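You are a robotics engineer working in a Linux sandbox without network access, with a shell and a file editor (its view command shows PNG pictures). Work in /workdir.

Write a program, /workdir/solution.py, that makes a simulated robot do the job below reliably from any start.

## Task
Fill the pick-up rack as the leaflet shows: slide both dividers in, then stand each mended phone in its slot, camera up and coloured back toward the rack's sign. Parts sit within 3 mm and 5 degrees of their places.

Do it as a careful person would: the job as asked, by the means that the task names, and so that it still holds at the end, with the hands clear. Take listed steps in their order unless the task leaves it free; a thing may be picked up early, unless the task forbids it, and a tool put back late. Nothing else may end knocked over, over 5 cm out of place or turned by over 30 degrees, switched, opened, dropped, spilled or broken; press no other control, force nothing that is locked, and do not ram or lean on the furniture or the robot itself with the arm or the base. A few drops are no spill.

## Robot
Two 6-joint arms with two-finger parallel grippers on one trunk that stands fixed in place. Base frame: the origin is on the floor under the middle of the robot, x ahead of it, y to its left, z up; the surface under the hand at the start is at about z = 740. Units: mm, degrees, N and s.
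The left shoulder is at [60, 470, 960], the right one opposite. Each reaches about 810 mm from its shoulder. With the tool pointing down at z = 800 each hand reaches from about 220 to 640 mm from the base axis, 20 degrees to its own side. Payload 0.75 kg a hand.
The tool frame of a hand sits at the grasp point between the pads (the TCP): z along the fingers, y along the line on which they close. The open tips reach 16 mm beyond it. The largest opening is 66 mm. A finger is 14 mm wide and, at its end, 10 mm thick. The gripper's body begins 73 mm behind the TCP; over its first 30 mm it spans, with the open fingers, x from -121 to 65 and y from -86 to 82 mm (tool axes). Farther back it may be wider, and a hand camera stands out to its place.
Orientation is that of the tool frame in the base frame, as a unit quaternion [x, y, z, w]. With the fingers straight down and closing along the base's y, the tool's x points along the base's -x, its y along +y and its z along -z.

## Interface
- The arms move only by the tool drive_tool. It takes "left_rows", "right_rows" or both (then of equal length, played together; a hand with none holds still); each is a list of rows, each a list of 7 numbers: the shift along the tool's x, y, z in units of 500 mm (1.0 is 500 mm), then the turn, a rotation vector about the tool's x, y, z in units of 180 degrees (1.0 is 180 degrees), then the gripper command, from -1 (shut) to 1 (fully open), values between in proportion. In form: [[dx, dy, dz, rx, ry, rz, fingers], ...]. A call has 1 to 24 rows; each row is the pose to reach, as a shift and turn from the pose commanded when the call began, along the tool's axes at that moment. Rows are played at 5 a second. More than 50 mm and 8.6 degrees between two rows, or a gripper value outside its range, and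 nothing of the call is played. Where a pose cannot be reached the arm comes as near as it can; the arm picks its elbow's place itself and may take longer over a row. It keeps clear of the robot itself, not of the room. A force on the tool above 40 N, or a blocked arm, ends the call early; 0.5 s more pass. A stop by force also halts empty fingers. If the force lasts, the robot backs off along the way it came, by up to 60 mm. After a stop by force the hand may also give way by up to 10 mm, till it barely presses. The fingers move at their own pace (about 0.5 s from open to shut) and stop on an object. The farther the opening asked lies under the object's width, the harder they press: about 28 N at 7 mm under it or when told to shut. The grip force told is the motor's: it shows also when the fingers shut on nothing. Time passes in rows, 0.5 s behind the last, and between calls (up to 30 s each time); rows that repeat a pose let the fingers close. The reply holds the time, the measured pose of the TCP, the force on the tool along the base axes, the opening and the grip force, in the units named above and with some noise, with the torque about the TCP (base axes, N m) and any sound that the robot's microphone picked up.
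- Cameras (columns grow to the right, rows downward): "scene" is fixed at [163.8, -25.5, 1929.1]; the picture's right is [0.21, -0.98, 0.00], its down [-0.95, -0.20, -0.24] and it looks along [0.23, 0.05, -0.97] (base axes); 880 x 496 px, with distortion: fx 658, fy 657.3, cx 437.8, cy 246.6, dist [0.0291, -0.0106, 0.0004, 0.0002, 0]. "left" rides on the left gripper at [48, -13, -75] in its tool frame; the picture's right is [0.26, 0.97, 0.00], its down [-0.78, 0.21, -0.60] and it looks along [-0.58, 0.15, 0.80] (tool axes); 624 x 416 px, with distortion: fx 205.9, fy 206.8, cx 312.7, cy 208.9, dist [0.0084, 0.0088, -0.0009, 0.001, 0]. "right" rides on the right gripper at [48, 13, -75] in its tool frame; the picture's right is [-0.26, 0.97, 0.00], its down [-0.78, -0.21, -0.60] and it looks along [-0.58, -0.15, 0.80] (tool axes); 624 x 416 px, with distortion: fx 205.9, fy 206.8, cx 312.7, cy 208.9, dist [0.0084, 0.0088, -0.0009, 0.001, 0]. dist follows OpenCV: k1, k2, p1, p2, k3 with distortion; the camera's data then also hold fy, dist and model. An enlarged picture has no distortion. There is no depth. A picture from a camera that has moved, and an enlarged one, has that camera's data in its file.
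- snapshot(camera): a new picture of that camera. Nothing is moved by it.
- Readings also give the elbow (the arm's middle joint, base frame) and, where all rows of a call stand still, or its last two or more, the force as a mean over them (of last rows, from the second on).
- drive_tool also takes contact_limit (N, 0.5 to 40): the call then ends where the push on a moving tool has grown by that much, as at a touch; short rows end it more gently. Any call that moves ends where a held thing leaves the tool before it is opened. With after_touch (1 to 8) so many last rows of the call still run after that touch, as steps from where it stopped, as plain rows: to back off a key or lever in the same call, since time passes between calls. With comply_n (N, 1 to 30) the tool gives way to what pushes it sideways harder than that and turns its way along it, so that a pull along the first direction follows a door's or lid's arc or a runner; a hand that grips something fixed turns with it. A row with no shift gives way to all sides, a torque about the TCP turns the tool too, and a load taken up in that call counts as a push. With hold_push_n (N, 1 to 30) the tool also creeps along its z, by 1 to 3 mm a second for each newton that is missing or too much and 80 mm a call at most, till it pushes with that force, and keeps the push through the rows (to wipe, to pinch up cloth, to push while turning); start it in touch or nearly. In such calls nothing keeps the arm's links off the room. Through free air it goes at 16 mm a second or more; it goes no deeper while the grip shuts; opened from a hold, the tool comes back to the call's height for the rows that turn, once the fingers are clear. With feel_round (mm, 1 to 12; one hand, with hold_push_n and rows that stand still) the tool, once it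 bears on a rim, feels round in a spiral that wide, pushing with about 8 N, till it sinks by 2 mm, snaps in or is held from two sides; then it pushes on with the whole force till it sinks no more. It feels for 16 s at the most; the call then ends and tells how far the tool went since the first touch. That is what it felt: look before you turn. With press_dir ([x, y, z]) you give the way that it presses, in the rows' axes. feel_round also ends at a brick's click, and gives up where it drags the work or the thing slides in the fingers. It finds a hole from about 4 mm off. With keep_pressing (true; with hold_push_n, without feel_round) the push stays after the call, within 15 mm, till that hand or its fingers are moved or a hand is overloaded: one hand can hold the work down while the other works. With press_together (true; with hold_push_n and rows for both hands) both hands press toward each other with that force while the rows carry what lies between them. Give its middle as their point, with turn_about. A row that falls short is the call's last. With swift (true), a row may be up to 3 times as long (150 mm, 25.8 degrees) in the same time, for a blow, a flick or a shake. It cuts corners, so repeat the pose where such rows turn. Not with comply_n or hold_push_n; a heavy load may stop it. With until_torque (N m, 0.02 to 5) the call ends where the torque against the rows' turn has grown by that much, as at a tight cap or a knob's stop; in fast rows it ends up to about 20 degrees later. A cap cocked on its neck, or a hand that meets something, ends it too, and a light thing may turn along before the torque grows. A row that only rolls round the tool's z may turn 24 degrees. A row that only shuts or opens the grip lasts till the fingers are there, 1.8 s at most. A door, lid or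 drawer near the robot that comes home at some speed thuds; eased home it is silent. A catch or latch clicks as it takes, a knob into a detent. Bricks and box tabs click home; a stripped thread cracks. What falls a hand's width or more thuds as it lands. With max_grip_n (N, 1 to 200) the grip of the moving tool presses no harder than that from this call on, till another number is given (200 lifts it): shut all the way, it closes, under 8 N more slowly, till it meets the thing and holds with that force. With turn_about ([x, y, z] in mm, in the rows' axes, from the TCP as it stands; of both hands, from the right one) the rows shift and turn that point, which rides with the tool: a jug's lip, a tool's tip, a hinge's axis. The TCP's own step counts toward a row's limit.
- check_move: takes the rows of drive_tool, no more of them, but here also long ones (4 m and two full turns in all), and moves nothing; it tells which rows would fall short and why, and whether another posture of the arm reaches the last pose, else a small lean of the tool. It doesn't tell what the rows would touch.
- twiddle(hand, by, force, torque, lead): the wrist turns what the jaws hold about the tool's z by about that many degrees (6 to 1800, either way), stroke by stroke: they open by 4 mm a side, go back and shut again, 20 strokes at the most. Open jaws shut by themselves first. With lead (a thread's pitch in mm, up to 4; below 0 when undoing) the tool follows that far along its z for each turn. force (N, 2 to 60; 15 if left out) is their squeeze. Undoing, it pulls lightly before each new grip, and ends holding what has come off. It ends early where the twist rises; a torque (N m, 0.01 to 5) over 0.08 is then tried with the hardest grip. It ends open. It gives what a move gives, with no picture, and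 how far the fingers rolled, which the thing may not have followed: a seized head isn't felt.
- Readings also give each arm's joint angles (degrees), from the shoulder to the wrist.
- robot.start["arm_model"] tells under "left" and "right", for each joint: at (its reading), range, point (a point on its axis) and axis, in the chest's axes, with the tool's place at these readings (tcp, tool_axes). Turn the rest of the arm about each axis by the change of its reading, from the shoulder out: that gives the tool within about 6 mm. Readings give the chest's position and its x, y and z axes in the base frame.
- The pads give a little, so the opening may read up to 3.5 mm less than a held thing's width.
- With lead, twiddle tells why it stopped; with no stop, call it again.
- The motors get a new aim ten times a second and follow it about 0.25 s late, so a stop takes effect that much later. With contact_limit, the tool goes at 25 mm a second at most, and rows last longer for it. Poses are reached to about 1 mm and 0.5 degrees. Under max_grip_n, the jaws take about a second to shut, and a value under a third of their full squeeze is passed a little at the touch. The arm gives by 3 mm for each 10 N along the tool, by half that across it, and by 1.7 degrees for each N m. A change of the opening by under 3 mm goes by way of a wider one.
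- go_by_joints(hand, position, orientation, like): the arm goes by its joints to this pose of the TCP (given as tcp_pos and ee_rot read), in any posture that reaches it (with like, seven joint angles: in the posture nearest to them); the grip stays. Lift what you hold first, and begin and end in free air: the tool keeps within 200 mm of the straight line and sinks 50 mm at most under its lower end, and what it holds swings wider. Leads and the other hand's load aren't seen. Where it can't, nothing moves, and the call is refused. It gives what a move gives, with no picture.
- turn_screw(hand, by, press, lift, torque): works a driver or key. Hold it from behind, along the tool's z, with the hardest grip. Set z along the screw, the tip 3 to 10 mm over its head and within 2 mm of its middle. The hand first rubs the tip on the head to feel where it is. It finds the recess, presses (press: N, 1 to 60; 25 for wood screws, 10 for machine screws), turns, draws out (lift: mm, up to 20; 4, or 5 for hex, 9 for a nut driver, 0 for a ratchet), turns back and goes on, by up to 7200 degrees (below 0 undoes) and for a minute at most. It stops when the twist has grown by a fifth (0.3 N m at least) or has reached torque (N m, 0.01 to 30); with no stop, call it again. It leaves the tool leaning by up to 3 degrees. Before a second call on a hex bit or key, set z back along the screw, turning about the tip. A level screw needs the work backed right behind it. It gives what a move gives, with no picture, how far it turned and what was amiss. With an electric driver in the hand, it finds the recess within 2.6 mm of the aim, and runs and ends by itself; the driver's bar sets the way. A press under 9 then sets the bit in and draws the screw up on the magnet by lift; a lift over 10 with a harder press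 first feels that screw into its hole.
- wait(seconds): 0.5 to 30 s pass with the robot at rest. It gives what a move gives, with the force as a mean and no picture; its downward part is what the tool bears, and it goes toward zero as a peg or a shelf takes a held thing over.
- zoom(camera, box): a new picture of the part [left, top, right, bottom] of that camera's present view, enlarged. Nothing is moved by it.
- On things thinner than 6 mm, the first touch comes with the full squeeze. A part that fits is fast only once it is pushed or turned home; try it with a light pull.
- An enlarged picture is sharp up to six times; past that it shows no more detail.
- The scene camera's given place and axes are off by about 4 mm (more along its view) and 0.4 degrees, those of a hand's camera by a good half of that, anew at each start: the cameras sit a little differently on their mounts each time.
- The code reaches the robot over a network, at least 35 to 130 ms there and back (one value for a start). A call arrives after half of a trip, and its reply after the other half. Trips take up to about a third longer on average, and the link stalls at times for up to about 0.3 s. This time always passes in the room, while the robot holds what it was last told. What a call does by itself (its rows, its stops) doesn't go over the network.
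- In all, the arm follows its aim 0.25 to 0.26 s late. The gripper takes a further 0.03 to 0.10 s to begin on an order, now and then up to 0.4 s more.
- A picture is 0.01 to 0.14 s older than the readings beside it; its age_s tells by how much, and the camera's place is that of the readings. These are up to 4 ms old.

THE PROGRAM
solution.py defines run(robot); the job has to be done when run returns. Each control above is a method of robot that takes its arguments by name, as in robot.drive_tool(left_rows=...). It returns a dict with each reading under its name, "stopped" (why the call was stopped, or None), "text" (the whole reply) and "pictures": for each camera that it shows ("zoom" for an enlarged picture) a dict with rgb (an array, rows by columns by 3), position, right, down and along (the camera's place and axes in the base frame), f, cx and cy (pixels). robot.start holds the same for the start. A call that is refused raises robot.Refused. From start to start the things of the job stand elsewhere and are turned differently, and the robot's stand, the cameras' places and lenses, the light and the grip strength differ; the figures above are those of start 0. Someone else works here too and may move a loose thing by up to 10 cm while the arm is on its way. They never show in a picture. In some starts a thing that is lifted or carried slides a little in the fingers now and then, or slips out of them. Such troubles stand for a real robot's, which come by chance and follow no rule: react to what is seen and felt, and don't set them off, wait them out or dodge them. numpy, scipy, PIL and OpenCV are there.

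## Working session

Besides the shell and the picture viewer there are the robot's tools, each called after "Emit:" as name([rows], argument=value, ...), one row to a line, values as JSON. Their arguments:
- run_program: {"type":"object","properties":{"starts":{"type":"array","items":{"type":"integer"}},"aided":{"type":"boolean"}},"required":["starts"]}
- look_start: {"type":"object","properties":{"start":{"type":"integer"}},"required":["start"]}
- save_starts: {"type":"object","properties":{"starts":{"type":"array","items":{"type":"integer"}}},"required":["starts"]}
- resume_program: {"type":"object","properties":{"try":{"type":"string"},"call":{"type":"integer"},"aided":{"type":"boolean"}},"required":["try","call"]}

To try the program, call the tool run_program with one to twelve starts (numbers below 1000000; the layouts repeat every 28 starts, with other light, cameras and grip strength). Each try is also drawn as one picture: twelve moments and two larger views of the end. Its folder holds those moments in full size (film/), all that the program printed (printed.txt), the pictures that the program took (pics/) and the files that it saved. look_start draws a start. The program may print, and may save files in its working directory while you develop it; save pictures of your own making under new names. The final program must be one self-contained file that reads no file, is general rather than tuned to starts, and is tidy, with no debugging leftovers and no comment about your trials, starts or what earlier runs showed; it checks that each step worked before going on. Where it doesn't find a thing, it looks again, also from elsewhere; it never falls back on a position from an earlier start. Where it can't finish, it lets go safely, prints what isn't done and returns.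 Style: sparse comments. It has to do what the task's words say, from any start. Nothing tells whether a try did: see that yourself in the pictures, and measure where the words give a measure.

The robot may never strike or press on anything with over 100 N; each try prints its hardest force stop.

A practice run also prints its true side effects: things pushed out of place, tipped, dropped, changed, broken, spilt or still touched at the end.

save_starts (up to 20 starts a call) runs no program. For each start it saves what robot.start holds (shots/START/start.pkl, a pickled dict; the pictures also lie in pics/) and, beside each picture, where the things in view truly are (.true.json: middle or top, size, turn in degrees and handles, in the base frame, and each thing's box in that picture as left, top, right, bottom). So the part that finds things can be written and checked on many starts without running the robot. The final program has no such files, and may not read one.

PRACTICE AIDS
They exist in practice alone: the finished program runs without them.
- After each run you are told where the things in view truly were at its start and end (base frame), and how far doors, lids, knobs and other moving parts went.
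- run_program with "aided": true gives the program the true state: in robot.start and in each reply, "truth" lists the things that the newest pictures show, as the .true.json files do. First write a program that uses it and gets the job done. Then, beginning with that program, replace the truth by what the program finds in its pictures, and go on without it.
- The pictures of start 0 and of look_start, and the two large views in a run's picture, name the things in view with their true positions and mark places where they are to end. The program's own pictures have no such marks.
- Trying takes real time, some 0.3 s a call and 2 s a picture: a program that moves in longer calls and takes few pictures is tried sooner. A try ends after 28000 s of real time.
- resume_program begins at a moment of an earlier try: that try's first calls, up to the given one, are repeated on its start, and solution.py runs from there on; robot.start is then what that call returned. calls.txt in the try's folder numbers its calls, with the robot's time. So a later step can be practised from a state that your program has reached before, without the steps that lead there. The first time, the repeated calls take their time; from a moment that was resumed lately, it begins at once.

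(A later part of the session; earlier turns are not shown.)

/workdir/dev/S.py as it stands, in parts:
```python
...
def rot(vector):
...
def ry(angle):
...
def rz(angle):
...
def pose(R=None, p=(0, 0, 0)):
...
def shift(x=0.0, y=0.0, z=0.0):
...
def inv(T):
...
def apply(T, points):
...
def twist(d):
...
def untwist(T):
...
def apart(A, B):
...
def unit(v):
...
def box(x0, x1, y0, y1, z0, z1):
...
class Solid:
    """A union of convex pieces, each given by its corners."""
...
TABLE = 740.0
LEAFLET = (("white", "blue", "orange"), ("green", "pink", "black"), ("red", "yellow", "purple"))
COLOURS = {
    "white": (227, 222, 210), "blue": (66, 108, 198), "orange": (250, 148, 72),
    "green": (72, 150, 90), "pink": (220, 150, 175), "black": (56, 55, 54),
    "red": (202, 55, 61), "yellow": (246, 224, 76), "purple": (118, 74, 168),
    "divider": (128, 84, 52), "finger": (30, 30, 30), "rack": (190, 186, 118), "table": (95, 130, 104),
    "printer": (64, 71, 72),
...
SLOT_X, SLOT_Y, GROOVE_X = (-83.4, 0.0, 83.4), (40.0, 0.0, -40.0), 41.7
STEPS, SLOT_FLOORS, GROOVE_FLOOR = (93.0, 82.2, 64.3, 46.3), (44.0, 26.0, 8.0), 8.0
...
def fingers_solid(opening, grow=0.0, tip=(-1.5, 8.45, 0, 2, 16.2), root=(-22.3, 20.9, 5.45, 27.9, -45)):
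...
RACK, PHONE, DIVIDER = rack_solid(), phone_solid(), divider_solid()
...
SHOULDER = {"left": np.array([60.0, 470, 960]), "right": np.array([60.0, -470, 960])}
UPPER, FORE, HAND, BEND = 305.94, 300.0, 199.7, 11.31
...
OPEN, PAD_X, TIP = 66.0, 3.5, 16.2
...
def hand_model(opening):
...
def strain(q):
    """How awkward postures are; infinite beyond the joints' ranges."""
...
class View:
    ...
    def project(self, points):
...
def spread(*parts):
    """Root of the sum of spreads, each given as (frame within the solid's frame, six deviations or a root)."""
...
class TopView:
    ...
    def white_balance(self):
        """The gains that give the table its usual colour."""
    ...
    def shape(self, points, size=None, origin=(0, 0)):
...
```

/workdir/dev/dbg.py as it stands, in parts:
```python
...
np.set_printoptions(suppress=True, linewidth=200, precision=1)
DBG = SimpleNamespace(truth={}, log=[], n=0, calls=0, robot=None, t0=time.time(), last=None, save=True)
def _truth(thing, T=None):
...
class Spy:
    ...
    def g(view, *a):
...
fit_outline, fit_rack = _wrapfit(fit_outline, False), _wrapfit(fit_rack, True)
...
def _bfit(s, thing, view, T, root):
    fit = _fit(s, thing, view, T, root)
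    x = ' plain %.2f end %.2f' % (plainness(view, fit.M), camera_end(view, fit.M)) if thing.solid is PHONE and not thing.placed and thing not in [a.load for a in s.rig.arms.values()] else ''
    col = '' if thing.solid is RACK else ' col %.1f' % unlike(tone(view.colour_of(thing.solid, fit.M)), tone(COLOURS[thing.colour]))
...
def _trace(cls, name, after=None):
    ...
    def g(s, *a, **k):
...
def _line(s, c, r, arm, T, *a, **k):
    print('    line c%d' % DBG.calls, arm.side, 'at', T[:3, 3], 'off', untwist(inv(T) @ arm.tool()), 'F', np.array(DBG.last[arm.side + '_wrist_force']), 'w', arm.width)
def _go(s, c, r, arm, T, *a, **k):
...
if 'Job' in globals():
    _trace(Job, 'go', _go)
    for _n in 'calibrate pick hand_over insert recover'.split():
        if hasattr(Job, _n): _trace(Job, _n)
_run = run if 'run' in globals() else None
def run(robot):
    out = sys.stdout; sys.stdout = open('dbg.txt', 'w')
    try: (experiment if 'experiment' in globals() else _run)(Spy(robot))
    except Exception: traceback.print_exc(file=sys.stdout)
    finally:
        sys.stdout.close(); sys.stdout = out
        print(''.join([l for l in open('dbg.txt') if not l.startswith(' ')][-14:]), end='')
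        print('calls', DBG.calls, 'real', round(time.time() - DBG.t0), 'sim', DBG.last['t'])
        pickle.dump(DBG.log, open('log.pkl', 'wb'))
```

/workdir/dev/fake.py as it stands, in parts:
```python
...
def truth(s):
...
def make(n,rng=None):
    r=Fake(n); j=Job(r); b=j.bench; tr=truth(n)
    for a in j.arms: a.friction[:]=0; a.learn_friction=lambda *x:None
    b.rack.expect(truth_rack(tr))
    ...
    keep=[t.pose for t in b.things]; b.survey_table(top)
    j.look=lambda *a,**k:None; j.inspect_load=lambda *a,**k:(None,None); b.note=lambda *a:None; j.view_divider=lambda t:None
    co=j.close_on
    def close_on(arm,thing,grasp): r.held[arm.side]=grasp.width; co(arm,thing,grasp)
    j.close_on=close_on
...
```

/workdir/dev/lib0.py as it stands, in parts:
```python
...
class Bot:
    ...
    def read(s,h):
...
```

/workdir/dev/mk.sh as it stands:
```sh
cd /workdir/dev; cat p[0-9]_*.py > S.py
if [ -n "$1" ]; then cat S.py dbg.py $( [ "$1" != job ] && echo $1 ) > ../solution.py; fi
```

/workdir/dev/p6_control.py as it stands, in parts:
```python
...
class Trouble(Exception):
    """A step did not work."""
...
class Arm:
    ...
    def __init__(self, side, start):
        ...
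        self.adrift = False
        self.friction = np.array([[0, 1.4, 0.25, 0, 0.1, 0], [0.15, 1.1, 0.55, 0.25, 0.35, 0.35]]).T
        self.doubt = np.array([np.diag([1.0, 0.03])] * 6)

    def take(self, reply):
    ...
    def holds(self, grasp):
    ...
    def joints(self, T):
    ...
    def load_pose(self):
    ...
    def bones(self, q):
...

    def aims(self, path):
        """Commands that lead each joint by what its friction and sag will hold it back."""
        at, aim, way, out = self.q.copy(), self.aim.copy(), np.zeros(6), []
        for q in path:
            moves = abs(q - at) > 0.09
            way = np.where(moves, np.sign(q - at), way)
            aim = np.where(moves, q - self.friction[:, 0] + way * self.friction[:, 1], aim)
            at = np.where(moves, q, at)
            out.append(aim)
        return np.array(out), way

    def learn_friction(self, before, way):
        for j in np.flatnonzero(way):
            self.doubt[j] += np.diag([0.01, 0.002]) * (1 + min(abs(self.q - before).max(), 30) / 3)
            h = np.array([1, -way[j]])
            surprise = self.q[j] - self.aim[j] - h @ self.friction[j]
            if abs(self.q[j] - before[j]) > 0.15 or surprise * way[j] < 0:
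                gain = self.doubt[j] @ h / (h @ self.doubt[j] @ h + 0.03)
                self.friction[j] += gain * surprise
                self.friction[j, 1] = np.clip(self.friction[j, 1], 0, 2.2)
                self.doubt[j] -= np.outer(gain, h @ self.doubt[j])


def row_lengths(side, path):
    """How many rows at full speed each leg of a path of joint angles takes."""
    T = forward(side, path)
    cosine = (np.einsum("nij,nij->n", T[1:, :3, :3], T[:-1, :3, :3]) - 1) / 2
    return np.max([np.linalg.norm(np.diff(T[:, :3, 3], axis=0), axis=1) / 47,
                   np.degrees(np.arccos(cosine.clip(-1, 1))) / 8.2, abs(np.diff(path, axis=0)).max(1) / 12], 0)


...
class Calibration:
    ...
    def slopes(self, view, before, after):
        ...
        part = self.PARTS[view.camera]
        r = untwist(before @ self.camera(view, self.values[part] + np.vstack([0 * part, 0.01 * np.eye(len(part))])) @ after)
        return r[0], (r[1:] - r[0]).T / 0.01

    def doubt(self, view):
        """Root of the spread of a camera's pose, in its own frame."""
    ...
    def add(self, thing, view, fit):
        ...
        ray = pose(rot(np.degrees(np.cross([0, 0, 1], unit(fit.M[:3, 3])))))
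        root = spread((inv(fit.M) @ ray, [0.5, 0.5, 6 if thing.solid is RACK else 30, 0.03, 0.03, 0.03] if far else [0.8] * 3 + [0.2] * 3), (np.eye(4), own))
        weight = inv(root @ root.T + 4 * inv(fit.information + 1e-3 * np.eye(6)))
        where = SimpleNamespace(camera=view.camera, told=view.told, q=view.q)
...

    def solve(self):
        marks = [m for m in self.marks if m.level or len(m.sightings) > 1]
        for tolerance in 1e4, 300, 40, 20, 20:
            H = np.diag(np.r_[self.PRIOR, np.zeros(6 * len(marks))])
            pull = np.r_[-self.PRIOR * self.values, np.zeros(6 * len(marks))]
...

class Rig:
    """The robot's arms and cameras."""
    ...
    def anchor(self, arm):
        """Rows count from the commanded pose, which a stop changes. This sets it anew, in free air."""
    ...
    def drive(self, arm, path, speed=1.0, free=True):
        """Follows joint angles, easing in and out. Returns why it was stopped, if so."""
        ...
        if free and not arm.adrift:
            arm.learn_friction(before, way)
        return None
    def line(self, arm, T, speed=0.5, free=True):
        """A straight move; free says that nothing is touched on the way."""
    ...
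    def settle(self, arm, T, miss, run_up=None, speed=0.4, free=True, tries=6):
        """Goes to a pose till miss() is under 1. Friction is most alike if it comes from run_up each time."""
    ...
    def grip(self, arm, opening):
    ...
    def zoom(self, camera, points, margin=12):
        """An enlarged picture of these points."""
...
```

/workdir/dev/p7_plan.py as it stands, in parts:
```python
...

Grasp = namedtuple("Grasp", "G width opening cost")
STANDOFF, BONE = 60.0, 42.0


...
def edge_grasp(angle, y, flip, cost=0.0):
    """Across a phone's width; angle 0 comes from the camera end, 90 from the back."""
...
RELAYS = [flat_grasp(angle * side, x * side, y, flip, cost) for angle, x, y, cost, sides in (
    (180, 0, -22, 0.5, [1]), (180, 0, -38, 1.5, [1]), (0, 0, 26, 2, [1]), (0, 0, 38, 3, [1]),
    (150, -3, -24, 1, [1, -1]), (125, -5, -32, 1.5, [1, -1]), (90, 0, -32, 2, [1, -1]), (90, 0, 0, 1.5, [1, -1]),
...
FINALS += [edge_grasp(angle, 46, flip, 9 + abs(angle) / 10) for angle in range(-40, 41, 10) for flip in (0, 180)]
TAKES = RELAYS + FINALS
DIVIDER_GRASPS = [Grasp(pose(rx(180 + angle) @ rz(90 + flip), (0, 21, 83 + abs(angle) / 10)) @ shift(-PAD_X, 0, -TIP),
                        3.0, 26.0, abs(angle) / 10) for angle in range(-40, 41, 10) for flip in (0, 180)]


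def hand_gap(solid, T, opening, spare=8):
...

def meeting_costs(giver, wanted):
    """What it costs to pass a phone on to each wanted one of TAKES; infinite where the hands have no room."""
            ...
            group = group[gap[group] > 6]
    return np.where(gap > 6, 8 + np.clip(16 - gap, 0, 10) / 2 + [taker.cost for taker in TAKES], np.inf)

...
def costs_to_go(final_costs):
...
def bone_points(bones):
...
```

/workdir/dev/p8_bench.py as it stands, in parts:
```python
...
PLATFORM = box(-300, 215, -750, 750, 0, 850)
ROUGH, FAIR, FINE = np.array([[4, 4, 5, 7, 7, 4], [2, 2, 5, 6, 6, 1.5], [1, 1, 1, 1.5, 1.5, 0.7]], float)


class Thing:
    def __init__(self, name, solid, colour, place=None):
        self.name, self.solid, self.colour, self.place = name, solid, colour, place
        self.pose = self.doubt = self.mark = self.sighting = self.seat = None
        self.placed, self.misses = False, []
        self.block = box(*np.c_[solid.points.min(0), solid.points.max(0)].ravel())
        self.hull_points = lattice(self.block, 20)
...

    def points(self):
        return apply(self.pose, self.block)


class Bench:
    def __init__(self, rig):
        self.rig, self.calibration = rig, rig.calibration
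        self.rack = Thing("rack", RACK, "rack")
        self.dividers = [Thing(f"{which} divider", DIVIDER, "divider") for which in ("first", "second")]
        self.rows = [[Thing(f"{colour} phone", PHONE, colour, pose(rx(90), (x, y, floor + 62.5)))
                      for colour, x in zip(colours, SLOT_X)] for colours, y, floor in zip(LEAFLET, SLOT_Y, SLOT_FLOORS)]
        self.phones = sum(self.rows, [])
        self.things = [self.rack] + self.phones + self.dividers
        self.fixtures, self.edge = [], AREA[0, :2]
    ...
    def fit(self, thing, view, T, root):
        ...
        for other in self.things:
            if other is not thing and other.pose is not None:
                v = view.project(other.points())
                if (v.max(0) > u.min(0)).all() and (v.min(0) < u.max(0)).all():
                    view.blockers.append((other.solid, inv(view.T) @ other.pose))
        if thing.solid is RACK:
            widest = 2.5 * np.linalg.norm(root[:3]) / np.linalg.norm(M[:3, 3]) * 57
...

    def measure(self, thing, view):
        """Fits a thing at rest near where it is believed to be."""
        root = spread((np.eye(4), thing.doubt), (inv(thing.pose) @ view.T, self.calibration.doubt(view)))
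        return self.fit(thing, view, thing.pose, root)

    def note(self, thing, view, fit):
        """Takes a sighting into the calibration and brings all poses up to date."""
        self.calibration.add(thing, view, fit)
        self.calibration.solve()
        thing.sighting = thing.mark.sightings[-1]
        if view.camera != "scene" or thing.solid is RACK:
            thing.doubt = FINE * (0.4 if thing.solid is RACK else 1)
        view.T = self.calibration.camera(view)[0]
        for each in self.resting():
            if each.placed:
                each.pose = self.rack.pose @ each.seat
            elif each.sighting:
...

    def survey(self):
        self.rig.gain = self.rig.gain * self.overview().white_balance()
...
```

```bash
cd /workdir/dev
python3 - <<'E'
def sub(f,a,b,count=1):
    s=open(f).read(); assert a in s,(f,a); open(f,'w').write(s.replace(a,b,count))
f='p6_control.py'
sub(f,'''        self.friction = np.array([[0, 1.4, 0.25, 0, 0.1, 0], [0.15, 1.1, 0.55, 0.25, 0.35, 0.35]]).T
        self.doubt = np.array([np.diag([1.0, 0.03])] * 6)
''','''        self.lag = np.array([[0, 0.9, 0, 0, 0.2, 0], [0.15, 1.15, 0.5, 0.25, 0.3, 0.3], [0, 1.4, 0, 0, 0, 0]]).T
        self.doubt = np.array([np.diag([1.0, 0.03, 0.3])] * 6)
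''')
s=open(f).read()
i,j=s.index('    def aims(self'),s.index('def row_lengths')
s=s[:i]+'''    def aims(self, path):
        """Commands that lead each joint by what its friction and sag will hold it back."""
        at, aim, way, out = self.q.copy(), self.aim.copy(), np.zeros(6), []
        for q in path:
            moves = abs(q - at) > 0.09
            way = np.where(moves, np.sign(q - at), way)
            aim = np.where(moves, q - (self.lag * lag_terms(q, way)).sum(1), aim)
            at = np.where(moves, q, at)
            out.append(aim)
        return np.array(out), way

    def learn_lag(self, before, way):
        for j, terms in enumerate(lag_terms(self.q, way)):
            self.doubt[j] += np.diag([0.01, 0.002, 0.001]) * (1 + min(abs(self.q - before).max(), 30) / 3)
            surprise = np.clip(self.q[j] - self.aim[j] - terms @ self.lag[j], -1.2, 1.2)
            if way[j] and (abs(self.q[j] - before[j]) > 0.15 or surprise * way[j] < 0):
                gain = self.doubt[j] @ terms / (terms @ self.doubt[j] @ terms + 0.03)
                self.lag[j] += gain * surprise
                self.lag[j, 1] = np.clip(self.lag[j, 1], 0, 2.5)
                self.doubt[j] -= np.outer(gain, terms @ self.doubt[j])


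def lag_terms(q, way):
    """For each joint an offset, friction against its way and sag; the last two grow with the shoulder's load."""
    load = np.array([0, np.sin(np.radians(q[1] + BEND)) - 0.6, 0, 0, 0, 0])
    return np.c_[np.ones(6), -way * (1 + 0.35 * load), load]


'''+s[j:]
s=s.replace('arm.learn_friction(before, way)','arm.learn_lag(before, way)')
s=s.replace('''        r = untwist(before @ self.camera(view, self.values[part] + np.vstack([0 * part, 0.01 * np.eye(len(part))])) @ after)
''','''        trials = self.values[part] + np.vstack([0 * part, 0.01 * np.eye(len(part))])
        r = untwist(before @ self.camera(view, trials) @ after)
''')
s=s.replace('''        root = spread((inv(fit.M) @ ray, [0.5, 0.5, 6 if thing.solid is RACK else 30, 0.03, 0.03, 0.03] if far else [0.8] * 3 + [0.2] * 3), (np.eye(4), own))
''','''        depth = 6 if thing.solid is RACK else 30
        seen = [0.5, 0.5, depth, 0.03, 0.03, 0.03] if far else [0.8] * 3 + [0.2] * 3
        root = spread((inv(fit.M) @ ray, seen), (np.eye(4), own))
''')
s=s.replace('''        marks = [m for m in self.marks if m.level or len(m.sightings) > 1]
''','''        marks = [m for m in self.marks if m.level or len(m.sightings) > 1]
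        marks = [m for m in marks[:-30] if m.level] + marks[-30:]
''')
open(f,'w').write(s)

f='p7_plan.py'
sub(f,'''Grasp = namedtuple("Grasp", "G width opening cost")
STANDOFF, BONE = 60.0, 42.0
''','''Grasp = namedtuple("Grasp", "G width opening cost final", defaults=[False])
STANDOFF, BONE = 70.0, 42.0
TIPS = box(PAD_X - 5, PAD_X + 5, -34, 34, TIP, TIP)[::2]
PADS = shift(PAD_X, 0, TIP - 6)
''')
sub(f,'''TAKES = RELAYS + FINALS
''','''TAKES = RELAYS + [grasp._replace(final=True) for grasp in FINALS]
''')
sub(f,'''3.0, 26.0, abs(angle) / 10) for angle in range(-40, 41, 10) for flip in (0, 180)]

''','''3.0, 26.0, abs(angle) / 10, True) for angle in range(-40, 41, 10) for flip in (0, 180)]
TOP_OPTIONS = np.array(list(product((0, 10, -10, 20, -20, 30, -30, 40, -40, 48, -48), (0, 14, -14, 28, -28, 42, -42),
                                    (0, 4, -4, 8, -8), (0, 180))))
TOP_FRAMES = np.array([pose(ry(roll)) @ edge_grasp(90 + tilt, y, flip).G for tilt, y, roll, flip in TOP_OPTIONS])


def bite(G):
    """How far down a lying phone's sides the higher fingertip reaches."""
    depth = 4 + np.sign(G[..., 2:3, 2]) * apply(G, TIPS)[..., 2]
    return depth.reshape(*G.shape[:-2], 2, 2).max(-2).min(-1)


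def top_grasps(T):
    """Grasps across the width of a lying phone that keep the fingertips off what it lies on."""
    G = pose(ry(0 if T[2, 2] > 0 else 180)) @ TOP_FRAMES
    tilt, y, roll, _ = TOP_OPTIONS.T
    bottom = T[2, 3] + T[2, 1] * G[:, 1, 3] - 4 - 30 * abs(T[2, 0])
    floor = bottom - np.clip(bottom - TABLE - 4, -0.4, 5.5)
    tool = T @ G
    deeper = np.minimum((floor - apply(tool, TIPS)[..., 2].min(1)) / np.minimum(tool[:, 2, 2], -0.1), 3)
    G[:, :3, 3] += deeper[:, None] * G[:, :3, 2]
    cost = (tilt / 18) ** 2 + (y / 14) ** 2 + abs(roll) / 2 + 2 * np.clip(7.5 - bite(G), 0, 9)
    return [Grasp(G[k], 59.0, OPEN, cost[k]) for k in np.flatnonzero((bite(G) > 4.5) & (tool[:, 2, 2] < -0.4))]


def squared(G):
    """Shut fingers bring a thing to their middle and turn it flat against their pads."""
    axis = np.round(G[:3, 1]) @ G[:3, :3]
    turn = PADS @ pose(rot(np.degrees(np.cross(axis, [0, 1, 0])))) @ inv(PADS)
    held = turn @ inv(G)
    held[1, 3] = 0
    return inv(held)

''')
sub(f,'''def meeting_costs(''','''def overlap(solid, grasp):
    """How far back from a grasp the fingers are clear of the thing, whatever their opening."""
    back = np.arange(0, STANDOFF, 2)
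    T = grasp.G @ np.array([shift(z=-d) for d in back])
    gap = solid.distance(apply(T, hand_model(round(grasp.width / 2)).fingers)).min(-1)
    return back[gap < 4].max(initial=0) + 2


def meeting_costs(''')

f='p8_bench.py'
sub(f,'''        self.pose = self.doubt = self.mark = self.sighting = self.seat = None
        self.placed, self.misses = False, []
''','''        self.pose = self.doubt = self.mark = self.sighting = self.seat = None
        self.misses = []
''')
sub(f,'''    def points(self):
        return apply(self.pose, self.block)
''','''    def points(self):
        return apply(self.pose, self.block)

    def error(self):
        """How far it stands from its place, in mm and degrees."""
        middle = shift(*self.block.mean(0))
        return apart(self.seat @ middle, self.place @ middle)

    def in_place(self, distance=3.0, angle=5.0):
        return self.seat is not None and self.error()[0] < distance and self.error()[1] < angle
''')
sub(f,'''        self.dividers = [Thing(f"{which} divider", DIVIDER, "divider") for which in ("first", "second")]
''','''        self.dividers = [Thing(f"{which} divider", DIVIDER, "divider", shift(x, 0, GROOVE_FLOOR))
                         for which, x in (("left", -GROOVE_X), ("right", GROOVE_X))]
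''')
sub(f,'''                      for colour, x in zip(colours, SLOT_X)] for colours, y, floor in zip(LEAFLET, SLOT_Y, SLOT_FLOORS)]
''','''                      for colour, x in zip(colours, SLOT_X)]
                     for colours, y, floor in zip(LEAFLET, SLOT_Y, SLOT_FLOORS)]
''')
sub(f,'''            if other is not thing and other.pose is not None:
                v = view.project(other.points())
                if (v.max(0) > u.min(0)).all() and (v.min(0) < u.max(0)).all():
                    view.blockers.append((other.solid, inv(view.T) @ other.pose))
''','''            where = T @ other.seat if thing is self.rack and other.seat is not None else other.pose
            if other is not thing and where is not None:
                v = view.project(apply(where, other.block))
                if (v.max(0) > u.min(0)).all() and (v.min(0) < u.max(0)).all():
                    view.blockers.append((other.solid, inv(view.T) @ where))
''')
sub(f,'''    def measure(self, thing, view):
        """Fits a thing at rest near where it is believed to be."""
        root = spread((np.eye(4), thing.doubt), (inv(thing.pose) @ view.T, self.calibration.doubt(view)))
        return self.fit(thing, view, thing.pose, root)
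''','''    def measure(self, thing, view):
        """Fits a thing at rest near where it is believed to be, and failing that a little way off."""
        camera = inv(thing.pose) @ view.T, self.calibration.doubt(view)
        fit = self.fit(thing, view, thing.pose, spread((np.eye(4), thing.doubt), camera))
        if fit.quality < (0.62 if thing is self.rack else 0.72):
            wider = self.fit(thing, view, thing.pose, spread((np.eye(4), thing.doubt), camera, (np.eye(4), NUDGED)))
            if wider.quality > max(fit.quality + 0.07, 0.6):
                thing.mark = None
                return wider
        return fit
''')
sub(f,'''ROUGH, FAIR, FINE = np.array([[4, 4, 5, 7, 7, 4], [2, 2, 5, 6, 6, 1.5], [1, 1, 1, 1.5, 1.5, 0.7]], float)
''','''ROUGH, FAIR, FINE = np.array([[4, 4, 5, 7, 7, 4], [2, 2, 5, 6, 6, 1.5], [1, 1, 1, 1.5, 1.5, 0.7]], float)
NUDGED = np.array([8, 8, 1, 1, 1, 4.0])
''')
sub(f,'''        for each in self.resting():
            if each.placed:
''','''        for each in self.resting():
            if each.seat is not None:
''')
s=open(f).read()
i=s.index('    def survey(self)')
s=s[:i]+'''    def survey_rack(self, top):
        rack, seated = self.rack, [t for t in self.things if t.seat is not None]
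        if rack.pose is not None:
            view = self.zoom(top.view.camera, rack.points())
            fit = self.measure(rack, view)
            if fit.quality > 0.6:
                return self.note(rack, view, fit)
        for thing in seated:
            thing.pose = None
        if self.find(rack, top):
            for thing in seated:
                thing.pose = rack.pose @ thing.seat

    def survey(self):
        """Finds the rack and all that lies loose, from the scene camera."""
        if self.rack.pose is None:
            self.rig.gain = self.rig.gain * self.overview().white_balance()
        top = self.overview()
        loads = [arm.load for arm in self.rig.arms.values()]
        loose = [t for t in self.phones + self.dividers if t.seat is None and t not in loads]
        for thing in loose:
            thing.expect(None)
        self.fixtures = []
        self.survey_rack(top)
        self.survey_table(top)
        for thing in loose:
            self.find(thing, top)
        self.survey_printer(top)
'''
open(f,'w').write(s)
E
cat > p9_job.py <<'E'


# ---------------------------------------------------------------- the hands' skills

PARK = {"left": pose(rz(45) @ ry(180), (290, 700, 1030)), "right": pose(rz(-45) @ ry(180), (290, -700, 1030))}


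class Hands:
    def __init__(self, robot):
        self.rig = Rig(robot)
        self.bench = Bench(self.rig)
        self.left, self.right = self.arms = self.rig.left, self.rig.right
        self.rack, self.rng = self.bench.rack, np.random.default_rng(0)

    def other(self, arm):
        return self.left if arm is self.right else self.right

    def go(self, arm, T, floor=TABLE + 40):
        world = self.bench.world([self.other(arm)], floor=floor)
        x, y = self.bench.edge
        over_table = Solid([box(x + 90, 640, y + 120, 480, 0, 1000)])
        for speed in 0.8 if arm.load else 1, 0.4, 0.3:
            if not self.rig.drive(arm, find_path(world, arm, arm.joints(T), over_table, self.rng), speed):
                if arm.adrift and arm_gap(world, arm, arm.q, arm.width, arm.grasp, arm.load) > 10:
                    self.rig.anchor(arm)
                return
            if arm.q[2] > 65:
                break
        raise Trouble(f"the {arm.side} arm was stopped on its way")

    def park(self, arm, floor=TABLE + 40):
        """Out of the way; a load stays over the table."""
        T = arm.tool(np.array([48 if arm is self.right else -48, 18, 78, 0, 84, arm.q[5]])) if arm.load else PARK[arm.side]
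        if apart(arm.tool(), T)[0] > 50:
            self.go(arm, T, floor)

    def viewpoint(self, arm, target, distance, wanted):
        """A roomy place to look at a point from; wanted gives a cost for the joint angles and the camera's place."""
        turn = Rotation.from_euler("ZYZ", self.rng.uniform([-180, 125, -180], [180, 180, 180], (800, 3)), True)
        C = np.array([pose(R) for R in turn.as_matrix()]) @ arm.lens
        C[:, :3, 3] = target - C[:, :3, :3] @ unit(np.array([0, -0.46, 1])) * distance
        q = arm.joints(C @ inv(arm.lens))
        cost = strain(q) + duration(q, arm.q) / 30 + wanted(q, C[:, :3, 3])
        world = self.bench.world([self.other(arm)])
        for k in np.argsort(cost)[:np.isfinite(cost).sum()]:
            if arm_gap(world, arm, q[k], OPEN) > 45:
                return arm.tool(q[k])
        raise Trouble(f"no place for the {arm.side} camera to look from")

    def look(self, arm, thing, least=0.55):
        """Measures a thing at rest with a hand's camera."""
        here = SimpleNamespace(camera=arm.side, q=arm.q, T=arm.tool() @ arm.lens)
        slack = np.linalg.norm(self.rig.calibration.doubt(here)[3:])
        view = self.bench.zoom(arm.side, apply(thing.pose, thing.hull_points), 18 + 9 * slack)
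        fit = self.bench.measure(thing, view)
        if fit.quality < least:
            raise Trouble(f"the {thing.name} is not where it was")
        self.bench.note(thing, view, fit)

    def fit_lens(self, arm):
        """The camera's true place on the hand, from how it sees the fingers."""
        fingers = np.vstack([TIPS * [1, 0, 9], TIPS * [1, 1.6, -1]])
        view = self.rig.zoom(arm.side, apply(arm.tool(), fingers))
        view.blockers = []
        return fit_outline(view, fingers_solid(arm.width), inv(arm.mount), np.diag([2] * 3 + [0.05] * 3),
                           COLOURS["finger"])

    def calibrate(self, arm, thing, distance):
        """Looks at one thing from five different postures."""
        lenses, visited, failures = [], [], 0

        def novelty(q, eye):
            if not visited:
                return abs(q[:, 3:] - [0, 80, 0]).sum(1) / 50
            return -np.linalg.norm((q[:, None] - visited) / [20, 20, 30, 30, 15, 80], axis=2).min(1).clip(0, 4)

        self.park(self.other(arm))
        self.rig.grip(arm, OPEN)
        while len(visited) - failures < 5:
            self.go(arm, self.viewpoint(arm, thing.points().mean(0), distance, novelty))
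            visited.append(arm.q)
            if len(lenses) < 3:
                lenses.append(self.fit_lens(arm))
                best = max(lenses, key=lambda fit: fit.quality)
                arm.lens = inv(best.M) if best.quality > 0.5 else arm.mount
            try:
                self.look(arm, thing, 0.66 - 0.03 * failures)
            except Trouble:
                failures += 1
                if failures > 3:
                    raise

    def inspect_load(self, arm):
        """Measures how the load lies in the fingers."""
        thing, grasp = arm.load, arm.grasp
        view = self.bench.zoom(arm.side, apply(arm.load_pose(), thing.hull_points), 30)
        roll, fits = 3.5 if grasp.width > 20 else 0.6, []
        for slide in 1, 3:
            root = spread((grasp.G @ PADS, [2.5 * slide, 0.5, 2 * slide, roll, 3 * slide, 0.6]))
            fits.append(self.bench.fit(thing, view, view.T @ inv(arm.lens) @ inv(grasp.G), root))
            if fits[0].quality > 0.7:
                break
        fit = fits[-1] if fits[-1].quality > fits[0].quality + 0.04 else fits[0]
        if fit.quality > 0.45:
            arm.grasp = grasp._replace(G=inv(arm.lens @ fit.M))
            thing.pose = arm.load_pose()
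        return view, fit

    def close_on(self, arm, thing, grasp, look):
        """From the standoff: looks again, moves in and shuts the fingers."""
        clear, wide = overlap(thing.solid, grasp), grasp.width > 20
        tips = TIPS * [1, grasp.opening / OPEN, 1]
        self.rig.line(arm, thing.pose @ grasp.G @ shift(z=-clear - 10))
        look()
        T = thing.pose @ grasp.G

        def miss(back, tolerance):
            return abs((apply(shift(z=back) @ inv(T) @ arm.tool(), tips) - tips) / tolerance).max()

        self.rig.settle(arm, T @ shift(z=-clear), lambda: miss(clear, [4, 1.3 if wide else 2.5, 4]),
                        T @ shift(z=-clear - 12))
        try:
            spare = np.clip(bite(grasp.G) - 6, 1.2, 4) if wide else 3
            if not self.rig.settle(arm, T, lambda: miss(0, [6, 2.5, spare]), speed=0.25, free=False, tries=3):
                raise Trouble(f"the fingers do not get round the {thing.name}")
            G = inv(thing.pose) @ arm.tool()
            self.rig.grip(arm, 0)
            if not arm.holds(grasp):
                raise Trouble(f"the fingers did not get the {thing.name}")
        except Trouble:
            thing.misses.append(T)
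            self.let_go(arm, grasp.opening, clear + 25)
            raise
        arm.load, arm.grasp = thing, grasp._replace(G=squared(G))
        thing.seat = None
        thing.expect(arm.load_pose())

    def let_go(self, arm, opening, distance):
        arm.load = None
        self.rig.grip(arm, opening)
        self.rig.line(arm, arm.tool() @ shift(z=-distance), 0.4, free=False)

    def meeting(self, giver, taker, grasp):
        """A pose of the load over the table that both hands reach with ease, or None."""
        middle = np.array([self.bench.edge[0] + 200, 0, 880])
        P = np.array([pose(R) for R in Rotation.random(3000, self.rng).as_matrix()])
        P[:, :3, 3] = middle + self.rng.uniform([-70, -120, 0], [90, 160, 170], (3000, 3))
        world = self.bench.world()
        for scale in 1, 0.5, 0:
            q = [arm.joints(np.array([P @ G, P @ G @ shift(z=-STANDOFF)]))
                 for arm, G in ((giver, giver.grasp.G), (taker, grasp.G))]
            cost = strain(q[0]).max(0) + strain(q[1]).max(0) + duration(q[0][0], giver.q) / 12
            cost += np.linalg.norm((P[:, :3, 3] - middle) / [70, 150, 50], axis=1)
            best = np.argsort(cost)[:80]
            gap = np.minimum(arm_gap(world, giver, q[0][:, best], OPEN, giver.grasp, giver.load),
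                             arm_gap(world, taker, q[1][:, best], OPEN)).min(0)
            a, b = (bone_points(arm.bones(angles[0, best])) for arm, angles in zip((giver, taker), q))
            gap = np.minimum(gap, np.linalg.norm(a[:, :, None] - b[:, None], axis=3).min((1, 2)) - 2 * BONE)
            cost = cost[best] + np.where(gap > 20, np.clip(50 - gap, 0, 50) / 8, np.inf)
            P = P[best[np.argsort(cost)[:min(10, np.isfinite(cost).sum())]]]
            if not len(P) or not scale:
                return P[0] if len(P) else None
            steps = self.rng.normal(size=(60, 6)) * scale * [25, 25, 25, 10, 10, 10]
            P = np.concatenate([P] + [P @ twist(step) for step in steps])


# ---------------------------------------------------------------- the job


def entry(thing):
    """How far over its seat a thing is just clear of the rack."""
    if thing.solid is DIVIDER:
        return STEPS[0] - GROOVE_FLOOR
    row = SLOT_Y.index(thing.place[1, 3])
    return STEPS[row] - SLOT_FLOORS[row]


class Job(Hands):
    def final_costs(self, thing, grasps, least=1.5):
        """What it costs the right hand to seat a thing with each of these grasps."""
        world = self.bench.world(but=[thing], floor=TABLE)
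        seated = self.rack.pose @ thing.place @ np.array([grasp.G for grasp in grasps])
        T = np.array([seated, shift(z=entry(thing) + 6) @ seated, seated @ shift(z=-35)])
        cost = strain(self.right.joints(T)).max(0)
        for k in np.flatnonzero(np.isfinite(cost)):
            gap = hand_gap(world, T[:, k], grasps[k].width + 8, 4).min()
            cost[k] += max(7 - gap, 0) if gap > least else np.inf
        return cost

    def choose_grasp(self, thing, keep=None):
        """The arm and grasp that make for the easiest way from where a thing lies to its place."""
        divider = thing.solid is DIVIDER
        grasps = DIVIDER_GRASPS if divider else top_grasps(thing.pose)
        to_go = None if divider else costs_to_go(self.final_costs(thing, FINALS))
        T = thing.pose @ np.array([grasp.G for grasp in grasps]).reshape(-1, 4, 4)
        options = []
        for arm in [self.right] if divider else self.arms:
            q = arm.joints(np.array([T, T @ shift(z=-STANDOFF)]))
            cost = strain(q).max(0) + [grasp.cost for grasp in grasps]
            cost += self.final_costs(thing, grasps) if divider else (to_go[arm.side] + TAKE_COSTS).min()
            for miss in thing.misses:
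                cost += 6 * np.exp(-np.linalg.norm((T - miss)[:, :3, 2:] * [60, 1], axis=(1, 2)) / 15)
            if keep:
                cost += np.minimum(abs(q[0] - keep[1]).max(1) / 6, 6) if arm is keep[0] else 6
            options += [(cost[k], arm, grasps[k], q[:, k]) for k in np.flatnonzero(np.isfinite(cost))]
        world, best = self.bench.world(but=[thing], floor=TABLE - 30), (np.inf, None, None)
        for cost, arm, grasp, q in sorted(options, key=lambda option: option[0])[:300]:
            if cost >= best[0]:
                break
            gap = arm_gap(world, arm, q, grasp.opening).min()
            cost += max(8 - gap, 0) / 1.5 if gap > 0.5 else np.inf
            if not divider and cost < best[0]:
                rest = to_go[arm.side] - (to_go[arm.side] + TAKE_COSTS).min()
                cost += (meeting_costs(grasp, cost + rest + TAKE_COSTS < best[0]) + rest).min()
            if cost < best[0]:
                best = cost, arm, grasp
        if best[0] == np.inf:
            raise Trouble(f"no way to take the {thing.name} to its place")
        return best[1:]

    def view_divider(self, thing):
        """Tells its high end from its low end, from the side."""
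        others = [apply(inv(thing.pose), t.pose[:3, 3]) for t in self.bench.resting(thing) if t.solid is DIVIDER]
        sides = [-np.sign(p[0]) for p in others if np.linalg.norm(p) < 70] or [1, -1]

        def wanted(q, eye):
            return 20 * np.clip(0.6 - np.max([s * unit(apply(inv(thing.pose), eye))[:, 0] for s in sides], 0), 0, 1)

        self.park(self.left)
        self.go(self.right, self.viewpoint(self.right, thing.points().mean(0), 240, wanted))
        view = self.bench.zoom("right", thing.points(), 30)
        root = np.diag([3, 5, 2, 0.5, 2, 1.5])
        fit = max((self.bench.fit(thing, view, thing.pose @ pose(rz(flip)), root) for flip in (0, 180)),
                  key=lambda fit: fit.quality)
        if fit.quality < 0.55:
            raise Trouble(f"the {thing.name} is not where it was")
        thing.mark = None
        self.bench.note(thing, view, fit)

    def pick(self, thing):
        if thing.solid is DIVIDER:
            self.view_divider(thing)
        keep = None
        for _ in range(4):
            arm, grasp = self.choose_grasp(thing, keep)
            T = thing.pose @ grasp.G @ shift(z=-STANDOFF)
            distance, angle = apart(arm.tool(), T)
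            if keep and distance < 25 and angle < 15:
                break
            self.park(self.other(arm))
            self.rig.grip(arm, grasp.opening)
            self.go(arm, T)
            self.look(arm, thing)
            keep = arm, arm.joints(thing.pose @ grasp.G)
        else:
            raise Trouble(f"no steady view of the {thing.name}")
        self.close_on(arm, thing, grasp, lambda: self.look(arm, thing, 0.5))
        self.rig.line(arm, shift(z=45) @ arm.tool(), 0.4, free=False)
        self.inspect_load(arm)

    def hand_over(self, giver):
        taker, thing = self.other(giver), giver.load
        self.park(taker)
        for _ in range(3):
            to_go = costs_to_go(self.final_costs(thing, FINALS))[giver.side]
            cost = meeting_costs(giver.grasp, np.isfinite(to_go)) + to_go
            plans = ((TAKES[k], self.meeting(giver, taker, TAKES[k])) for k in np.argsort(cost)[:8] if cost[k] < np.inf)
            grasp, P = next((plan for plan in plans if plan[1] is not None), (None, None))
            if grasp is None:
                raise Trouble(f"no way to pass the {thing.name} on")
            planned = giver.grasp.G
            self.go(giver, P @ planned)
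            view, fit = self.inspect_load(giver)
            if apart(planned, giver.grasp.G)[0] < 8:
                break
        thing.expect(giver.load_pose())
        self.bench.note(thing, view, fit)
        thing.doubt = np.array([3, 3, 1.5, 2, 2, 3.0])
        self.rig.grip(taker, grasp.opening)
        self.go(taker, thing.pose @ grasp.G @ shift(z=-STANDOFF))
        self.look(taker, thing, 0.45)
        self.close_on(taker, thing, grasp, lambda: self.look(taker, thing, 0.45))
        self.let_go(giver, giver.grasp.opening, STANDOFF)
        self.inspect_load(taker)

    def over(self, thing, height):
        return shift(z=height) @ self.rack.pose @ thing.place @ self.right.grasp.G

    def foot_error(self, thing, height):
        """How far the two ends of the load's foot are from this height over their seat, in the rack's axes."""
        foot = np.array([[0, -52, 0], [0, 52, 0]] if thing.solid is DIVIDER else [[-22, -62.5, 0], [22, -62.5, 0]])
        return apply(inv(self.rack.pose) @ self.right.load_pose(), foot) - apply(thing.place, foot) - [0, 0, height]

    def sight(self):
        self.inspect_load(self.right)
        self.look(self.right, self.rack, 0.45)

    def insert(self, thing):
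        arm, rim = self.right, entry(thing)
        self.park(self.left)
        self.go(arm, self.over(thing, rim + 25))
        self.sight()
        if self.final_costs(thing, [arm.grasp], -2)[0] == np.inf:
            arm.grasp = arm.grasp._replace(final=False)
            return
        tolerance = [1.0, 1.6, 3] if thing.solid is DIVIDER else [2, 1.1, 3]
        self.rig.settle(arm, self.over(thing, rim + 6), lambda: abs(self.foot_error(thing, rim + 6) / tolerance).max(),
                        self.over(thing, rim + 18), 0.3)
        for height in rim - 12, rim / 3, 4:
            self.rig.line(arm, self.over(thing, height), 0.25, free=False)
            if self.foot_error(thing, height)[:, 2].mean() > 7:
                self.rig.line(arm, self.over(thing, rim + 25), 0.3, free=False)
                raise Trouble(f"the {thing.name} does not go in")
        self.seat(thing)

    def seat(self, thing):
        """Sets the load down in the middle of its slot, lets go and measures how it stands."""
        arm, phone = self.right, thing.solid is PHONE

        def miss(height):
            return abs(self.foot_error(thing, height).mean(0) / ([0.9, 1.3, 3] if phone else [3, 1.6, 3])).max()

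        for attempt in range(4):
            self.sight()
            if attempt and miss(0) < 1 + 0.3 * attempt:
                break
            self.rig.settle(arm, self.over(thing, 4), lambda: miss(4), self.over(thing, 14), 0.25, free=False)
            self.rig.line(arm, self.over(thing, -2), 0.2, free=False)
        if self.foot_error(thing, 0)[:, 2].mean() > 6:
            self.rig.line(arm, self.over(thing, entry(thing) + 25), 0.3, free=False)
            raise Trouble(f"the {thing.name} does not go home")
        thing.seat = inv(self.rack.pose) @ arm.load_pose()
        thing.expect(arm.load_pose())
        self.let_go(arm, self.release_opening(thing, arm.grasp), 45)
        self.look(arm, self.rack, 0.45)
        self.check(thing)

    def release_opening(self, thing, grasp):
        world, T = self.bench.world(but=[thing], floor=TABLE), thing.pose @ grasp.G
        openings = np.minimum(grasp.width + np.array([10, 14, 18]), OPEN)
        return max(o for o in openings if o == openings[0] or hand_gap(world, T, o, 0) > 4)

    def check(self, thing):
        """Measures how a thing stands in the rack, which the right hand's camera has just measured."""
        standing = shift(*(thing.seat - thing.place)[:2, 3]) @ thing.place
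        view = self.bench.zoom("right", apply(self.rack.pose @ standing, thing.hull_points), 18)
        foot = shift(y=-62.5) if thing.solid is PHONE else np.eye(4)
        play = [3, 0.4, 1, 1.5, 1.2, 0.25] if thing.solid is PHONE else [0.5, 2, 0.7, 0.4, 0.8, 0.4]
        fit = self.bench.fit(thing, view, self.rack.pose @ standing, spread((foot, play)))
        if fit.quality < 0.42:
            thing.seat = None
            raise Trouble(f"the {thing.name} does not stand in its slot")
        thing.expect(view.T @ fit.M)
        thing.seat = inv(self.rack.pose) @ thing.pose

    def straighten(self, thing):
        """Takes hold of a thing in its slot and sets it down again."""
        arm, grasps = self.right, DIVIDER_GRASPS if thing.solid is DIVIDER else TAKES[len(RELAYS):]
        cost = self.final_costs(thing, grasps) + [grasp.cost for grasp in grasps]
        if cost.min() == np.inf:
            raise Trouble(f"no room to take the {thing.name} again")
        grasp = grasps[np.argmin(cost + duration(arm.joints(thing.pose @ np.array([g.G for g in grasps])), arm.q) / 4)]
        grasp = grasp._replace(opening=self.release_opening(thing, grasp))
        self.park(self.left)
        self.rig.grip(arm, grasp.opening)
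        self.go(arm, thing.pose @ grasp.G @ shift(z=-50))
        self.close_on(arm, thing, grasp, lambda: (self.look(arm, self.rack, 0.45), self.check(thing)))
        self.rig.line(arm, shift(z=5) @ arm.tool(), 0.25, free=False)
        self.seat(thing)

    def place(self, thing):
        """Does whatever is left to do, from wherever the thing is."""
        again = 0
        for _ in range(12):
            holder = next((arm for arm in self.arms if arm.load is thing), None)
            if holder is self.right and holder.grasp.final:
                self.insert(thing)
            elif holder:
                self.hand_over(holder)
            elif thing.pose is None:
                self.search(thing)
            elif thing.seat is None:
                self.pick(thing)
            elif thing.in_place(2.2 + 0.2 * again, 3.5):
                return
            else:
                again += 1
                self.straighten(thing)
        raise Trouble(f"the {thing.name} does not come to its place")

    def search(self, thing):
        raise Trouble(f"the {thing.name} is not to be seen")

    def recover(self):
        """Gets the hands clear and looks at everything anew."""
        for arm in sorted(self.arms, key=lambda arm: arm.load is not None):
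            if not arm.load and arm_gap(self.bench.world([self.other(arm)]), arm, arm.q, arm.width) < 15:
                self.let_go(arm, max(arm.opening, arm.grasp.width + 10 if arm.grasp else 0).__float__() if 0 else min(max(arm.opening, arm.width + 10, 18), OPEN), 50)
            self.park(arm)
        self.bench.survey()
        if self.rack.pose is None:
            self.search(self.rack)

    def persist(self, step, *things):
        for attempt in range(7):
            try:
                if attempt:
                    self.recover()
                return step(*things)
            except Trouble as trouble:
                if attempt == 6:
                    raise
                print(f"Trying again: {trouble}.")

    def calibrate_right(self):
        if self.rack.pose is None:
            self.search(self.rack)
        self.calibrate(self.right, self.rack, 300)

    def calibrate_left(self):
        bright = [t for t in self.bench.resting() if t.solid is PHONE and t.colour != "black"]
        if not bright:
            raise Trouble("no phone is to be seen")
        self.calibrate(self.left, min(bright, key=lambda t: np.linalg.norm(t.pose[:2, 3] - [400, 250])), 210)

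    def prepare(self):
        for arm in self.right, self.left:
            self.park(arm, TABLE + 120)
        self.bench.survey()

    def final_check(self):
        def overhead(q, eye):
            return np.linalg.norm(eye[:, :2] - self.rack.pose[:2, 3], axis=1) / 40

        self.go(self.right, self.viewpoint(self.right, self.rack.pose[:3, 3] + [0, 0, 90], 290, overhead))
        self.look(self.right, self.rack, 0.45)
        for thing in self.bench.dividers + self.bench.phones:
            if thing.seat is not None:
                self.check(thing)

    def work(self):
        for step in self.prepare, self.calibrate_right, self.calibrate_left:
            self.persist(step)
        for _ in range(2):
            for group in [self.bench.dividers] + self.bench.rows:
                for thing in sorted(group, key=self.reach, reverse=True):
                    if not thing.in_place(2.7, 4.5):
                        self.persist(self.place, thing)
            self.persist(self.final_check)
            if all(thing.in_place(2.7, 4.5) for thing in self.bench.dividers + self.bench.phones):
                break

    def reach(self, thing):
        return np.linalg.norm((self.rack.pose @ thing.place)[:2, 3] - SHOULDER["right"][:2])

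    def leave(self):
        for arm in self.arms:
            try:
                self.park(arm)
            except Trouble as trouble:
                print(f"Not parked: {trouble}.")


def run(robot):
    job = Job(robot)
    try:
        job.work()
    except Trouble as trouble:
        print(f"Giving up: {trouble}.")
    job.leave()
    undone = [thing.name for thing in job.bench.dividers + job.bench.phones if not thing.in_place()]
    print("Not in place: " + ", ".join(undone) + "." if undone else "The rack is filled.")
E
python3 - <<'E'
def sub(f,a,b,count=1):
    s=open(f).read(); assert a in s,(f,a); open(f,'w').write(s.replace(a,b,count))
sub('p9_job.py','max(arm.opening, arm.grasp.width + 10 if arm.grasp else 0).__float__() if 0 else min(max(arm.opening, arm.width + 10, 18), OPEN), 50)','min(max(arm.opening, arm.width + 10, 18), OPEN), 50)')
sub('p7_plan.py','TAKES = RELAYS + [grasp._replace(final=True) for grasp in FINALS]\n','TAKES = RELAYS + [grasp._replace(final=True) for grasp in FINALS]\nTAKE_COSTS = np.array([8 + grasp.cost for grasp in TAKES])\n')
sub('p7_plan.py','8 + np.clip(16 - gap, 0, 10) / 2 + [taker.cost for taker in TAKES], np.inf)','TAKE_COSTS + np.clip(16 - gap, 0, 10) / 2, np.inf)')
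sub('dbg.py','and not thing.placed and','and thing.seat is None and')
sub('dbg.py',"'calibrate pick hand_over insert recover'","'calibrate pick hand_over insert seat straighten search recover final_check'")
sub('dbg.py',"    _trace(Job, 'go', _go)\n","""    _trace(Job, 'go', _go)
    def _check(s, c, r, thing):
        x = ''
        T = DBG.truth.get('pick-up rack'); t = DBG.truth.get('rack divider' if thing.solid is DIVIDER else thing.colour + ' mended phone')
        if T and t:
            R = pose(rz(T[0]['yaw']), [*T[0]['centre'][:2], 740]); want = apply(thing.place, [0, 0, 52 * (thing.solid is DIVIDER)])
            t = min(t, key=lambda a: np.linalg.norm(apply(inv(R), a['centre']) - want)); x = 'TRUE %s tilt %s' % (apply(inv(R), t['centre']) - want, t['tilt'])
        mid = [0, 0, 52 * (thing.solid is DIVIDER)]
        print('  CHECK', thing.name, apply(thing.seat, mid) - apply(thing.place, mid), '%.1f mm %.1f deg' % thing.error(), x)
    _trace(Job, 'check', _check)
    def _co(s, c, r, arm, thing, grasp, look): print('  HOLD', arm.side, 'wide' if grasp.width > 20 else 'flat', 'final' if grasp.final else '', 'tip', apply(arm.grasp.G, [PAD_X, 0, TIP]), 'dir', arm.grasp.G[:3, 2] * 10, 'q', arm.q.round())
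    _trace(Job, 'close_on', _co)
""")
sub('dbg.py',"'F', np.array(DBG.last[arm.side + '_wrist_force']), 'w', arm.width)","'F', np.array(DBG.last[arm.side + '_wrist_force']), 'w', arm.width, *([] if not (arm.load and arm.grasp.final and DBG.job) else ['foot', DBG.job.foot_error(arm.load, 0).mean(0)]))")
sub('dbg.py',"last=None, save=True)","last=None, save=True, job=None)")
sub('dbg.py',"    _trace(Job, 'go', _go)\n","    _trace(Job, 'go', _go)\n    _ji = Job.__init__\n    def _jinit(s, r): _ji(s, r); DBG.job = s\n    Job.__init__ = _jinit\n")
sub('dbg.py',"sys.stdout = open('dbg.txt', 'w')","sys.stdout = open('dbg.txt', 'w', 1)")
sub('fake.py','a.friction[:]=0; a.learn_friction=lambda *x:None','a.lag[:]=0; a.learn_lag=lambda *x:None')
sub('fake.py','def close_on(arm,thing,grasp): r.held[arm.side]=grasp.width; co(arm,thing,grasp)','def close_on(arm,thing,grasp,look): r.held[arm.side]=grasp.width; co(arm,thing,grasp,look)')
sub('fake.py','j.view_divider=lambda t:None','j.view_divider=lambda t:None; j.check=lambda t:None')
E
cat > t17.py <<'E'
from fake import *
import sys,builtins
S.print=lambda *a,**k:None
for n in map(int,sys.argv[1:]):
    j,r=make(n); t0=time.time(); out=[]
    for a in j.arms: j.park(a,860)
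    ho=j.hand_over; cnt=[0]
    def h(*a): cnt[0]+=1; return ho(*a)
    j.hand_over=h
    for t in [t for g in [j.bench.dividers]+j.bench.rows for t in sorted(g,key=j.reach,reverse=True)]:
        if t.pose is None: out.append('?'); continue
        cnt[0]=0
        try: j.place(t); out.append(str(cnt[0])+'E'*(j.right.grasp.width>20))
        except Trouble as e:
            import traceback; fr=traceback.extract_tb(e.__traceback__)
            out.append('[%s: %s @%s]'%(t.name,e,'>'.join(f.name for f in fr[1:] if f.name not in('h',))))
            for a in j.arms: a.load=None; a.q=a.aim=a.joints(PARK[a.side]); r.T[a.side]=PARK[a.side]; r.state[a.side+'_tcp_pos']=PARK[a.side][:3,3]; r.state[a.side+'_ee_rot']=Rotation.from_matrix(PARK[a.side][:3,:3]).as_quat()
            t.expect(j.rack.pose@t.place); t.seat=t.place
    print(n,' '.join(out),'rows',r.rows,'calls',r.calls,'cpu',round(time.time()-t0),flush=True)
E
sh mk.sh job; (OMP_NUM_THREADS=1 python3 t17.py 0 1 2 3 4 5 6 > /tmp/a.txt 2>&1 &) ; OMP_NUM_THREADS=1 timeout 560 python3 t17.py 7 8 9 10 11 12 13 > /tmp/b.txt 2>&1; cat /tmp/a.txt /tmp/b.txt
```

```text
0 0 0 1 1 1 1 1 1 [purple phone: no way to take the purple phone to its place @place>pick>choose_grasp] 1 1 rows 1646 calls 272 cpu 18
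1 0 0 1 1 1 1 1 1 2 1 1 rows 1873 calls 294 cpu 16
2 0 0 1 1 1 1 1 3 2 2 1 rows 2048 calls 325 cpu 27
3 0 0 1 1 1 1 1 1 1 1 2 rows 1732 calls 285 cpu 15
4 0 0 2 1E 1 1 1 2 2 1 1 rows 2047 calls 330 cpu 28
5 0 0 1 1 1 1 1 1 2 1 1 rows 1753 calls 289 cpu 24
6 0 0 1 1 2E 2 1 3 1 1 2 rows 2108 calls 343 cpu 22
7 0 0 1 1 1 1 1 1 2 1 1 rows 1855 calls 305 cpu 17
8 0 0 1 1 1 1 1 1 2 1 2 rows 1966 calls 304 cpu 20
9 0 0 1 1 1 1 1 2 2 1 1 rows 1797 calls 304 cpu 25
10 0 0 1 1 1 1 1 1 2 1 1 rows 1779 calls 292 cpu 21
11 0 0 1 3 1 3 1 2 2 2 1 rows 2249 calls 357 cpu 33
12 0 0 1 1 1 2 1 1 1 1 2 rows 1758 calls 294 cpu 17
13 0 0 1 1 1 1 1 2 [purple phone: no way to take the purple phone to its place @place>pick>choose_grasp] 1 1 rows 1696 calls 266 cpu 18
```

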